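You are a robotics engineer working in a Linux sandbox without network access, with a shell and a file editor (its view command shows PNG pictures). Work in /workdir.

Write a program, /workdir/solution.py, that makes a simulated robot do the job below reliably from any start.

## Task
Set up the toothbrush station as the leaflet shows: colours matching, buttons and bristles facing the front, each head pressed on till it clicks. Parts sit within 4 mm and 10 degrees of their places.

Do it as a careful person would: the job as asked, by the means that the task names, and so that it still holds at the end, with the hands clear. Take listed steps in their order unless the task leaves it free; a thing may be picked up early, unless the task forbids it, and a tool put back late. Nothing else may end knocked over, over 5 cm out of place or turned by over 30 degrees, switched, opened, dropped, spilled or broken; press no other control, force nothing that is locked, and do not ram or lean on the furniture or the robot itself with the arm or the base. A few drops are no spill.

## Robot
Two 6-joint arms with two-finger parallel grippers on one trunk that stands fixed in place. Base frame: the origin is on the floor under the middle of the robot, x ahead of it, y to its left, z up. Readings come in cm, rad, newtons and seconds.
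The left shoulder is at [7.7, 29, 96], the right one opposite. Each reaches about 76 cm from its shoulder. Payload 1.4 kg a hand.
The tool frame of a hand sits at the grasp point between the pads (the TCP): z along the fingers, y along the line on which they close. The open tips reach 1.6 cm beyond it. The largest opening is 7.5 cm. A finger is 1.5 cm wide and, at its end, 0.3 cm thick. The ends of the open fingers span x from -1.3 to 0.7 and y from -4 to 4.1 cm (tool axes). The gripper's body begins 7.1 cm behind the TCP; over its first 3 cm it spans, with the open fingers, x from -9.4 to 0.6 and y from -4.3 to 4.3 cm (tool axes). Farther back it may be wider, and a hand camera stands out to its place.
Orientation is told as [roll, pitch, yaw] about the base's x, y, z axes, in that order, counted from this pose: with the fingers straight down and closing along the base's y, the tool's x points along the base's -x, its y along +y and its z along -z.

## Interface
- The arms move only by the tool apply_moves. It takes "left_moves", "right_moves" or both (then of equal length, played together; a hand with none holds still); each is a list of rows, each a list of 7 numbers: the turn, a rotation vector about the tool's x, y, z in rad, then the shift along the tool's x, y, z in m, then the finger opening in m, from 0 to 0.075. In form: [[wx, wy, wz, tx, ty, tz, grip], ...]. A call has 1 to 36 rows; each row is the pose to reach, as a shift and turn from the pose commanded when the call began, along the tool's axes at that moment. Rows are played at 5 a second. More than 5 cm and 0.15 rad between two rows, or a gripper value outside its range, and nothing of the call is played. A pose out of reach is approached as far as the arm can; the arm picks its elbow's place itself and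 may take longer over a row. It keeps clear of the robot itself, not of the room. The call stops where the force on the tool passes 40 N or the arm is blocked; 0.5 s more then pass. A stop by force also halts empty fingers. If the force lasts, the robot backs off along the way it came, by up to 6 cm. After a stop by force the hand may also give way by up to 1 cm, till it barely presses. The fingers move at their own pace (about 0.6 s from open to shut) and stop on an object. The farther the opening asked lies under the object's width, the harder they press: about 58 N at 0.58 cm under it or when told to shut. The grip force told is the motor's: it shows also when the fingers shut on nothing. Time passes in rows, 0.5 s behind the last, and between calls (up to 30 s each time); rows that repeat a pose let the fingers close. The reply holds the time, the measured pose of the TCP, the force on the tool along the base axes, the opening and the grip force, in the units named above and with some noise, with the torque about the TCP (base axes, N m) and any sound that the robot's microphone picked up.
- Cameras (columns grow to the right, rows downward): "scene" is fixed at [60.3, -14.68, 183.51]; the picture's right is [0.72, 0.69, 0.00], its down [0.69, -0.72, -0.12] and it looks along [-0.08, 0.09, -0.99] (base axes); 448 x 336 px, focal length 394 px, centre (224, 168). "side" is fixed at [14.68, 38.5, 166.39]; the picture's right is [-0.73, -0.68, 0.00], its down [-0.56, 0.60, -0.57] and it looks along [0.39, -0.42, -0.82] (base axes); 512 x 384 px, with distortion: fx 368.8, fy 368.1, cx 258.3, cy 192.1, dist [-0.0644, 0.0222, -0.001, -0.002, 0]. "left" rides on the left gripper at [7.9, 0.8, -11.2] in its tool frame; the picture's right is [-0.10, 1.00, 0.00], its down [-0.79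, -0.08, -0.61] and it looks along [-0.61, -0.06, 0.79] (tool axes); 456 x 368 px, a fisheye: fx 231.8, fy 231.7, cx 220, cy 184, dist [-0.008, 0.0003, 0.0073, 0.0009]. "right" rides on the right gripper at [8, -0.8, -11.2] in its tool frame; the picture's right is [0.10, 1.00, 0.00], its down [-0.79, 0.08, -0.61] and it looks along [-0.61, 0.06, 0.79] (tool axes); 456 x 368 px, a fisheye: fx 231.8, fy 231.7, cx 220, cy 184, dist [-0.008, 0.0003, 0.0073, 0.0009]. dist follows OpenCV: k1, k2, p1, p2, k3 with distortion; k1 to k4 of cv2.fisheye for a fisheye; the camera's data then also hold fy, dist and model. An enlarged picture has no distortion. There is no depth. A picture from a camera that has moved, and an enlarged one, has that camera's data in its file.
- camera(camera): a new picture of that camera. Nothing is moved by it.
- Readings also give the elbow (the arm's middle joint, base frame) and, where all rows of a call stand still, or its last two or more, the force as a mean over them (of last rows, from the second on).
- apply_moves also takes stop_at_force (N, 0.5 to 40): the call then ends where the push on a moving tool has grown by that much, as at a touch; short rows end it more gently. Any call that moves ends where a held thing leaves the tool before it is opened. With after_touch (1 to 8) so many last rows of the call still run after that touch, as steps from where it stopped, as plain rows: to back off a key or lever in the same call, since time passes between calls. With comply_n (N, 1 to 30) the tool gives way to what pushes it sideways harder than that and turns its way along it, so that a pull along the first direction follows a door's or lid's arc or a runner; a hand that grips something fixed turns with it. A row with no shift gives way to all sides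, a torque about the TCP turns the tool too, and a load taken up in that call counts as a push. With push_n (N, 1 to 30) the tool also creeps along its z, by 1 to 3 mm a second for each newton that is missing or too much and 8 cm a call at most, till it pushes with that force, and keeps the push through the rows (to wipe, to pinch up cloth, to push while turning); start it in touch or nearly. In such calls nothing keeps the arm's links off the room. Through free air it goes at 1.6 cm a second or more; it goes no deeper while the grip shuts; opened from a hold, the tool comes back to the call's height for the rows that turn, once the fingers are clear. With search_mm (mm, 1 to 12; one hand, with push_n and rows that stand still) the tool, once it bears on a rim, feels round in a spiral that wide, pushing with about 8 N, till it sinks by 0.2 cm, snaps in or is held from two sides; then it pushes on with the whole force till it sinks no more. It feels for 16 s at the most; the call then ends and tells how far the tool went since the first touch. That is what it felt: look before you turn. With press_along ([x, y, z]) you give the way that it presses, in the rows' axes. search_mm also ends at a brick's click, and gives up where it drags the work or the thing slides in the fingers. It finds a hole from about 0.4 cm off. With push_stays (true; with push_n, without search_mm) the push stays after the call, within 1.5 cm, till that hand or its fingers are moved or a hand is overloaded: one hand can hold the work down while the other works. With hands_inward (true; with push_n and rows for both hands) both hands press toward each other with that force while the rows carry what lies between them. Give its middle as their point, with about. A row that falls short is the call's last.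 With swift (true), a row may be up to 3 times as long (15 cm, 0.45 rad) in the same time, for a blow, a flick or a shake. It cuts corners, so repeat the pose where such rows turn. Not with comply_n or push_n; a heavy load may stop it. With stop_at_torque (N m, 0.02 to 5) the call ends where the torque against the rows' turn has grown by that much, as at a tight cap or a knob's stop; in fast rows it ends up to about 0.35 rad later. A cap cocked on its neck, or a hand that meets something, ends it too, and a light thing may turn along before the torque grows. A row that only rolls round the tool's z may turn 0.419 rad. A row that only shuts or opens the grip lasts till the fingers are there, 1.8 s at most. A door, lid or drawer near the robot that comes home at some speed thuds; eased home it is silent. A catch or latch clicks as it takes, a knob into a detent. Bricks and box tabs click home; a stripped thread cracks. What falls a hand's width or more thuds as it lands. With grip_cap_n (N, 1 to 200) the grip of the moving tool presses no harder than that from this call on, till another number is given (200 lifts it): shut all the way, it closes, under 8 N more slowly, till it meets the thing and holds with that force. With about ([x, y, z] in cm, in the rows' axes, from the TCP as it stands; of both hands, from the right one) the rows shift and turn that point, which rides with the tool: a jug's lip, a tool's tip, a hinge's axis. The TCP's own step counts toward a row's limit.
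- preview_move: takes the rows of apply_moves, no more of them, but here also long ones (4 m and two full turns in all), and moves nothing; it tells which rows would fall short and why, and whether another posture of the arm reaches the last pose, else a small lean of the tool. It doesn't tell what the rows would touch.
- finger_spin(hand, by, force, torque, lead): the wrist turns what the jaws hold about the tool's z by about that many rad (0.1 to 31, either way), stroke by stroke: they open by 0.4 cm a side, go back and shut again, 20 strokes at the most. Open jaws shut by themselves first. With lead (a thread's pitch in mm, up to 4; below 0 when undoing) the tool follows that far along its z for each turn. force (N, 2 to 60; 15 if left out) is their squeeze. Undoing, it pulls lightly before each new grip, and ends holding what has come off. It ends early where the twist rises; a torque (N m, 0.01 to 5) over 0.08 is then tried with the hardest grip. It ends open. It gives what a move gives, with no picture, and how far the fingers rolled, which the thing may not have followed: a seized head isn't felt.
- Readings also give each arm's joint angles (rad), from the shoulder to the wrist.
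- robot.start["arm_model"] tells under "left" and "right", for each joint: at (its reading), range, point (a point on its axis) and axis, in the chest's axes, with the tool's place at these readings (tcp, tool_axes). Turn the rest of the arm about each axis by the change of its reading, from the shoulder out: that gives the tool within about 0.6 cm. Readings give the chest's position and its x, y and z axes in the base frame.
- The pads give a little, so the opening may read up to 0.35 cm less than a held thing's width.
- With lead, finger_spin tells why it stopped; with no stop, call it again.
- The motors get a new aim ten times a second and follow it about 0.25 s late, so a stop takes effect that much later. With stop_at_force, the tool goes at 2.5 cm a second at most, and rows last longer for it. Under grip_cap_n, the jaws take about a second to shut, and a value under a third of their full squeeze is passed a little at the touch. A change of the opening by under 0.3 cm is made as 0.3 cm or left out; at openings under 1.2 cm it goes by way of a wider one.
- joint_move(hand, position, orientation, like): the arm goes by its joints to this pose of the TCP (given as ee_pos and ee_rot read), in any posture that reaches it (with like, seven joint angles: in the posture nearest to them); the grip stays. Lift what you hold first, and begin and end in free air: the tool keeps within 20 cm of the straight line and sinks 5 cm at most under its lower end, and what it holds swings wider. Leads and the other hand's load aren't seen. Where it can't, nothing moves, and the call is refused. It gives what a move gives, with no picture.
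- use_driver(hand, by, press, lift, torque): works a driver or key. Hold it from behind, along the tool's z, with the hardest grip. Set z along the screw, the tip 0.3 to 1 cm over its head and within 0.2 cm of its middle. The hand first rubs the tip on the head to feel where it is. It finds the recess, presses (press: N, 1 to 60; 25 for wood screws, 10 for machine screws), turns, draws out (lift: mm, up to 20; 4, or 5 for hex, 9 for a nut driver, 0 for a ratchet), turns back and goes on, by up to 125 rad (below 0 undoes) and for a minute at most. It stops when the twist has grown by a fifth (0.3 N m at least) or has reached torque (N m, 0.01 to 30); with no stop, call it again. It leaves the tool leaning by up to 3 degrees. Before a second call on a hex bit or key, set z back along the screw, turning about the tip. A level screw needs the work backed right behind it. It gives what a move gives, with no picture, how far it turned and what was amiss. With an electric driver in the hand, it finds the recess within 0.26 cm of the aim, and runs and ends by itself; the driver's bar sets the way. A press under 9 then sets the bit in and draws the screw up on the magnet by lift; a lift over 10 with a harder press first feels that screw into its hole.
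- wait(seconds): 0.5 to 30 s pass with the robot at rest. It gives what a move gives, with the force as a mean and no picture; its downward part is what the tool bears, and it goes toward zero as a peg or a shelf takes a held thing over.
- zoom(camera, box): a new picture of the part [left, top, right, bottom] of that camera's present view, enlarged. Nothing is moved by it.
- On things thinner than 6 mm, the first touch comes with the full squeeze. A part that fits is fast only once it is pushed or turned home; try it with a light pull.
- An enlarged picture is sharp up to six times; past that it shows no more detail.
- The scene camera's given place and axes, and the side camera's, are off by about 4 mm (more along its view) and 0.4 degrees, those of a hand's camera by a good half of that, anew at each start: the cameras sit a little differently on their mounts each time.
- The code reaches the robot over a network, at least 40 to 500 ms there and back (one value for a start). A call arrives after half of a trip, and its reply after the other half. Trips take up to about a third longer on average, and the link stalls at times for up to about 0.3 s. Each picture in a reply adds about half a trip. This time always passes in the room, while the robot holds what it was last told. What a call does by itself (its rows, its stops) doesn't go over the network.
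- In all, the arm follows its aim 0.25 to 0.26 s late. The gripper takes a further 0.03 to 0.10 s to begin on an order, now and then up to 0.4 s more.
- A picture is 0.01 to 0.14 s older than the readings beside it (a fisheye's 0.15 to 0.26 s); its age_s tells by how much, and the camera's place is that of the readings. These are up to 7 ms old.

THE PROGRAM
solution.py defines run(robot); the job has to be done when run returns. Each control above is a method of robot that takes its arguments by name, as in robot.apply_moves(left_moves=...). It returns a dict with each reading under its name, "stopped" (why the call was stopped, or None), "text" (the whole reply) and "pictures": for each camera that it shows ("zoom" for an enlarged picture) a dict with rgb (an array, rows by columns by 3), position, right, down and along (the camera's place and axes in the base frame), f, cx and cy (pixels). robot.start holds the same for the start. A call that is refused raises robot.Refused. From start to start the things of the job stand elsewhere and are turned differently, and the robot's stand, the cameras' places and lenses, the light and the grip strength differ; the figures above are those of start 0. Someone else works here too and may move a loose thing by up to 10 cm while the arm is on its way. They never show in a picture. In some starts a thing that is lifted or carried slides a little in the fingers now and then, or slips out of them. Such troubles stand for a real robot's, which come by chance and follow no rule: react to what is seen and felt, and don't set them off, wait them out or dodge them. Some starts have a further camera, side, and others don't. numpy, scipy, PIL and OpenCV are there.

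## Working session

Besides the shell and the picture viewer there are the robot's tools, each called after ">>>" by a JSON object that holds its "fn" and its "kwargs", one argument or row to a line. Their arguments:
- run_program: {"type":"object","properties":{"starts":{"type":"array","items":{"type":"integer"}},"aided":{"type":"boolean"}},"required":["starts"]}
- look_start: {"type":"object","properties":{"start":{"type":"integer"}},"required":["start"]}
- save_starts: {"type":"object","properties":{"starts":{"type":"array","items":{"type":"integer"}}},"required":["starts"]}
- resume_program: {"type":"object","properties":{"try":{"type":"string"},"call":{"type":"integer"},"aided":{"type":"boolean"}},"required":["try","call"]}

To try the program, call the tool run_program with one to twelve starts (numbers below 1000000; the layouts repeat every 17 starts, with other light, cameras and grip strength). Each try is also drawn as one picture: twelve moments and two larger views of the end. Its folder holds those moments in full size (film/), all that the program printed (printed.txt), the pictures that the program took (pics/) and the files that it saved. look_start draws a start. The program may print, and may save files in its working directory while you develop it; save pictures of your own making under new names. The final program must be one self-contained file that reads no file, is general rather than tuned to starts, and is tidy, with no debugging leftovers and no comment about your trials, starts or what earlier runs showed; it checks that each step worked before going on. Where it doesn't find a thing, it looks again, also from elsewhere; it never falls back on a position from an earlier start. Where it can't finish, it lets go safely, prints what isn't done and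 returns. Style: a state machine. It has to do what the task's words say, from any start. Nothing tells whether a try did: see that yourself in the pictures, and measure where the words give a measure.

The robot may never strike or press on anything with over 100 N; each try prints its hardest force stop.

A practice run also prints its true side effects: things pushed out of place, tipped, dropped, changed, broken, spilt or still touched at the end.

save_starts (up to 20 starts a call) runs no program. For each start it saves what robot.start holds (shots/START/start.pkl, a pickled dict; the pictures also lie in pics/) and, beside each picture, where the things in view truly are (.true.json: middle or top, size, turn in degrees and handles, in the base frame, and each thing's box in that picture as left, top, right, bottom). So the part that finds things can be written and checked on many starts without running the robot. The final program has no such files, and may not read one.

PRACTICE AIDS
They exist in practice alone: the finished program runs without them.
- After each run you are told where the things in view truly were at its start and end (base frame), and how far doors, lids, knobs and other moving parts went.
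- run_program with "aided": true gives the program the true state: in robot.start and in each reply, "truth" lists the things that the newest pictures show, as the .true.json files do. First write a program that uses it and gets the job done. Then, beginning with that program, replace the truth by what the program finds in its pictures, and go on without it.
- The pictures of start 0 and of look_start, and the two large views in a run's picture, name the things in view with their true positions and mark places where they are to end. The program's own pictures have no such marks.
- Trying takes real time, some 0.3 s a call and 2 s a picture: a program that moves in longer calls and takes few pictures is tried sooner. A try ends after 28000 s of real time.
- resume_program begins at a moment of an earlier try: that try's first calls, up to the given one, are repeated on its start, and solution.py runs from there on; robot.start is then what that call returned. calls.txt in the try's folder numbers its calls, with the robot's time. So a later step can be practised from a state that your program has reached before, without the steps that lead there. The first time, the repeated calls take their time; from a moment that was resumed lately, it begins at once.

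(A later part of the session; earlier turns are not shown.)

View /workdir/tmp/end0.png

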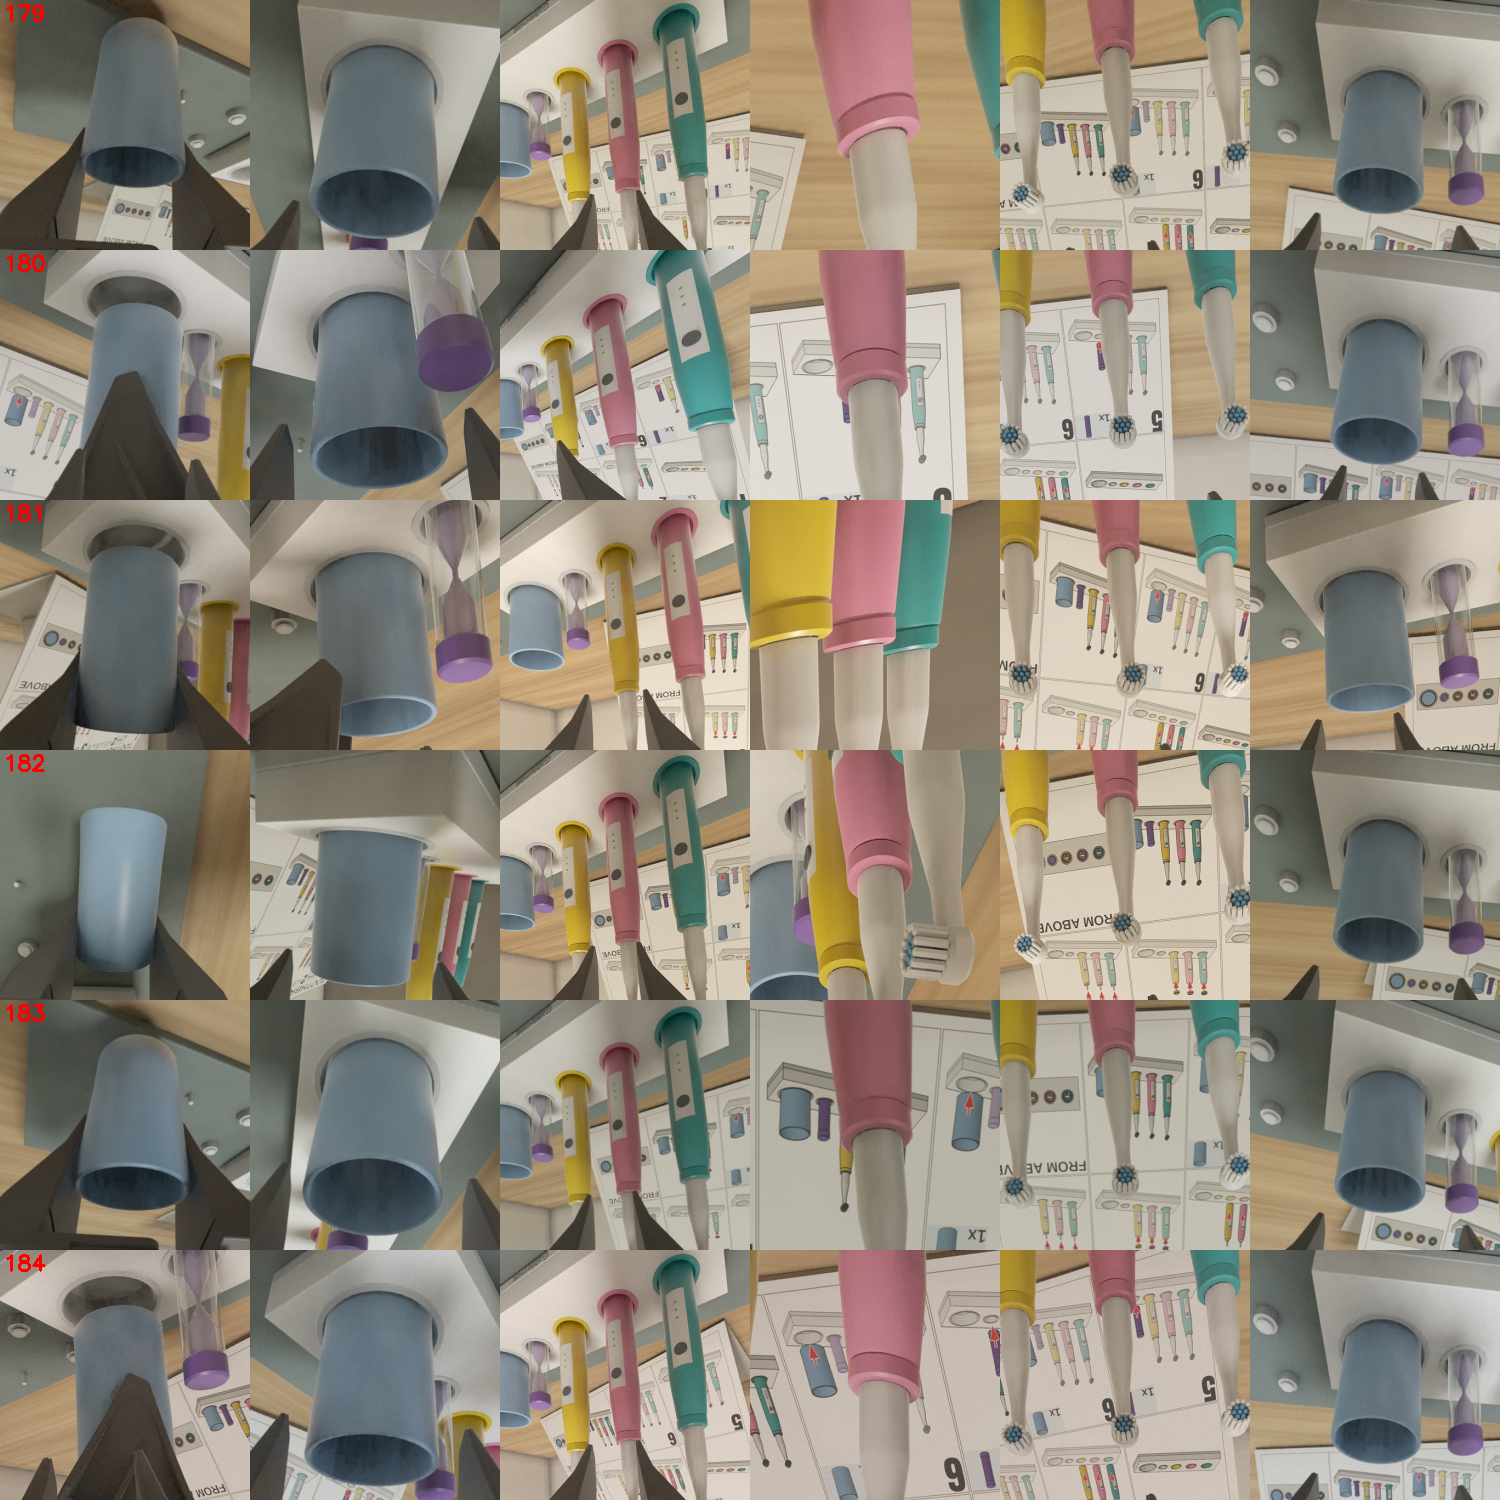

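View /workdir/tmp/end1.png

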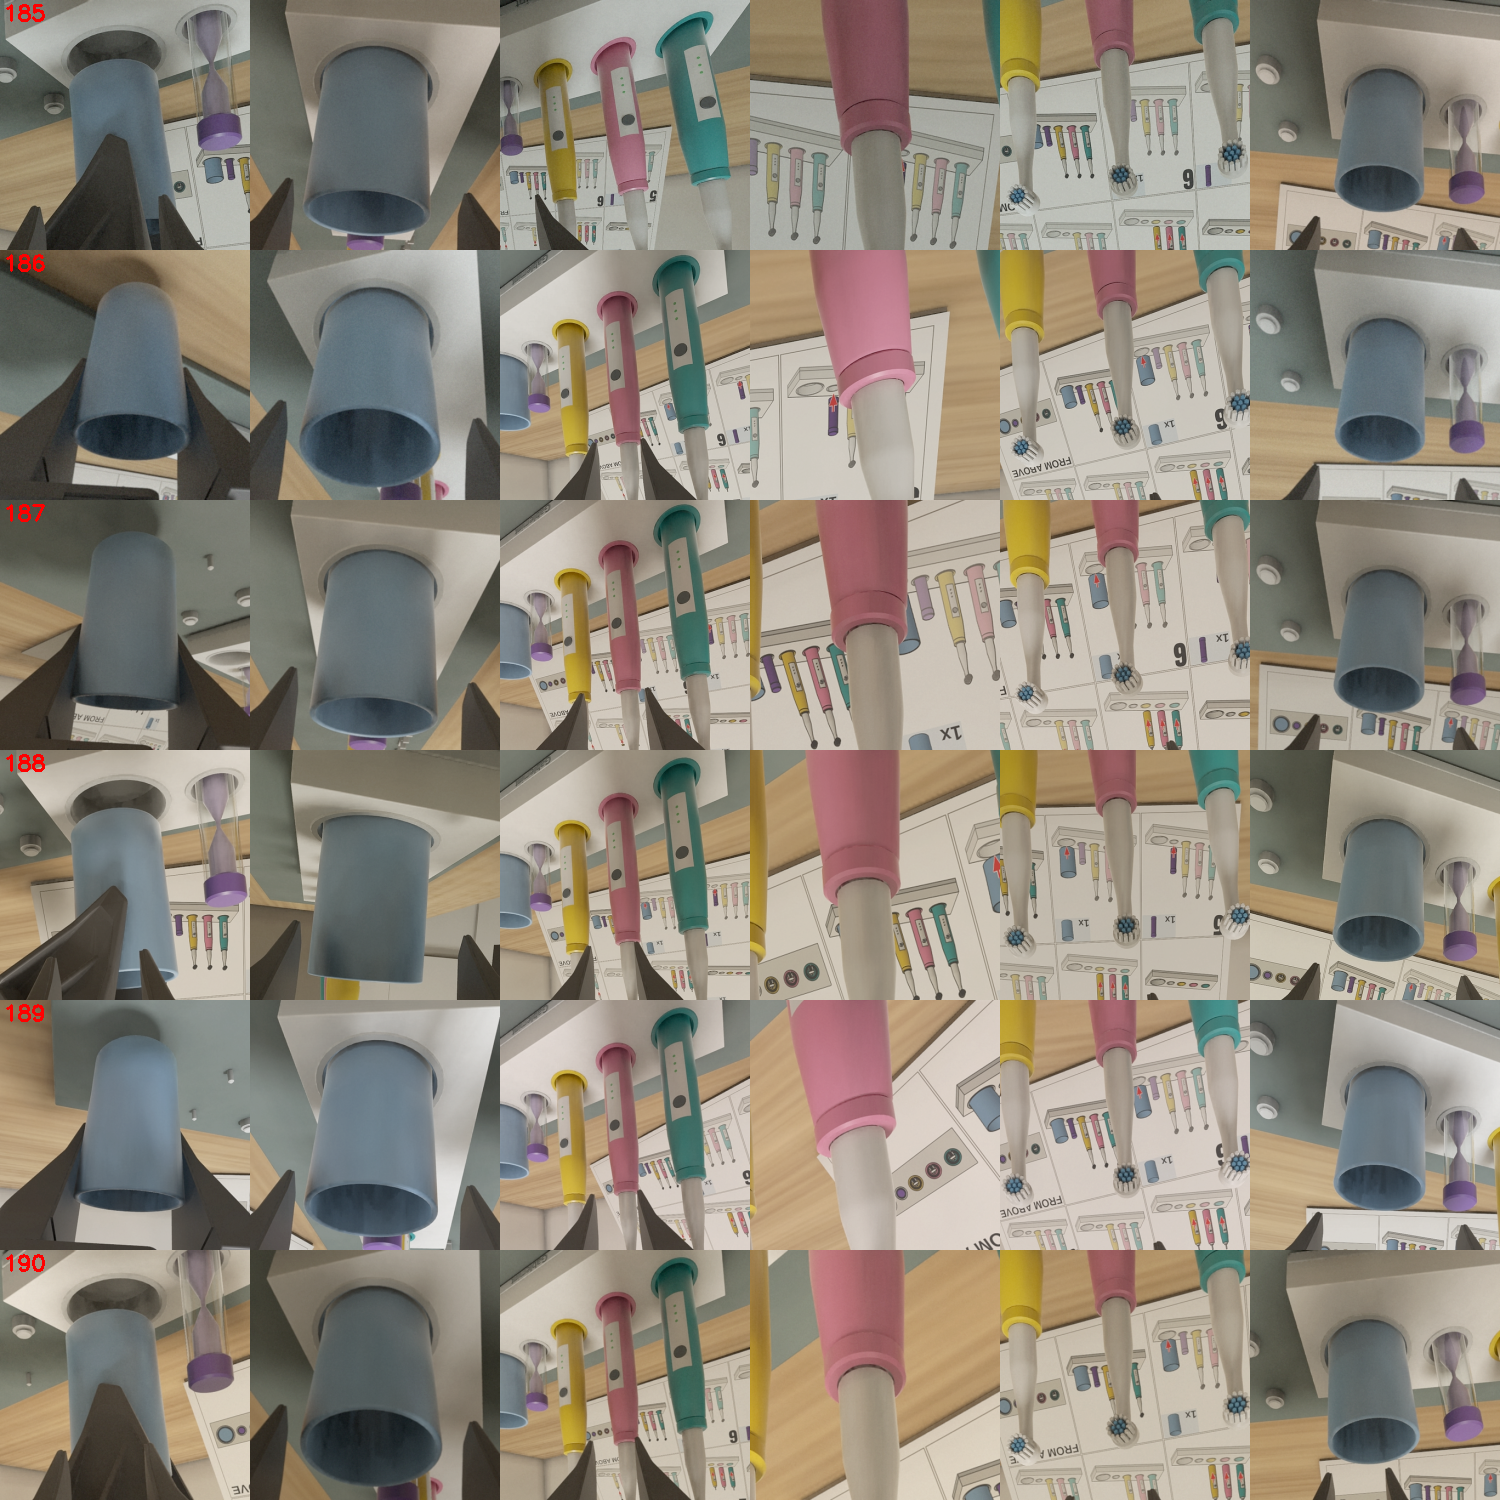

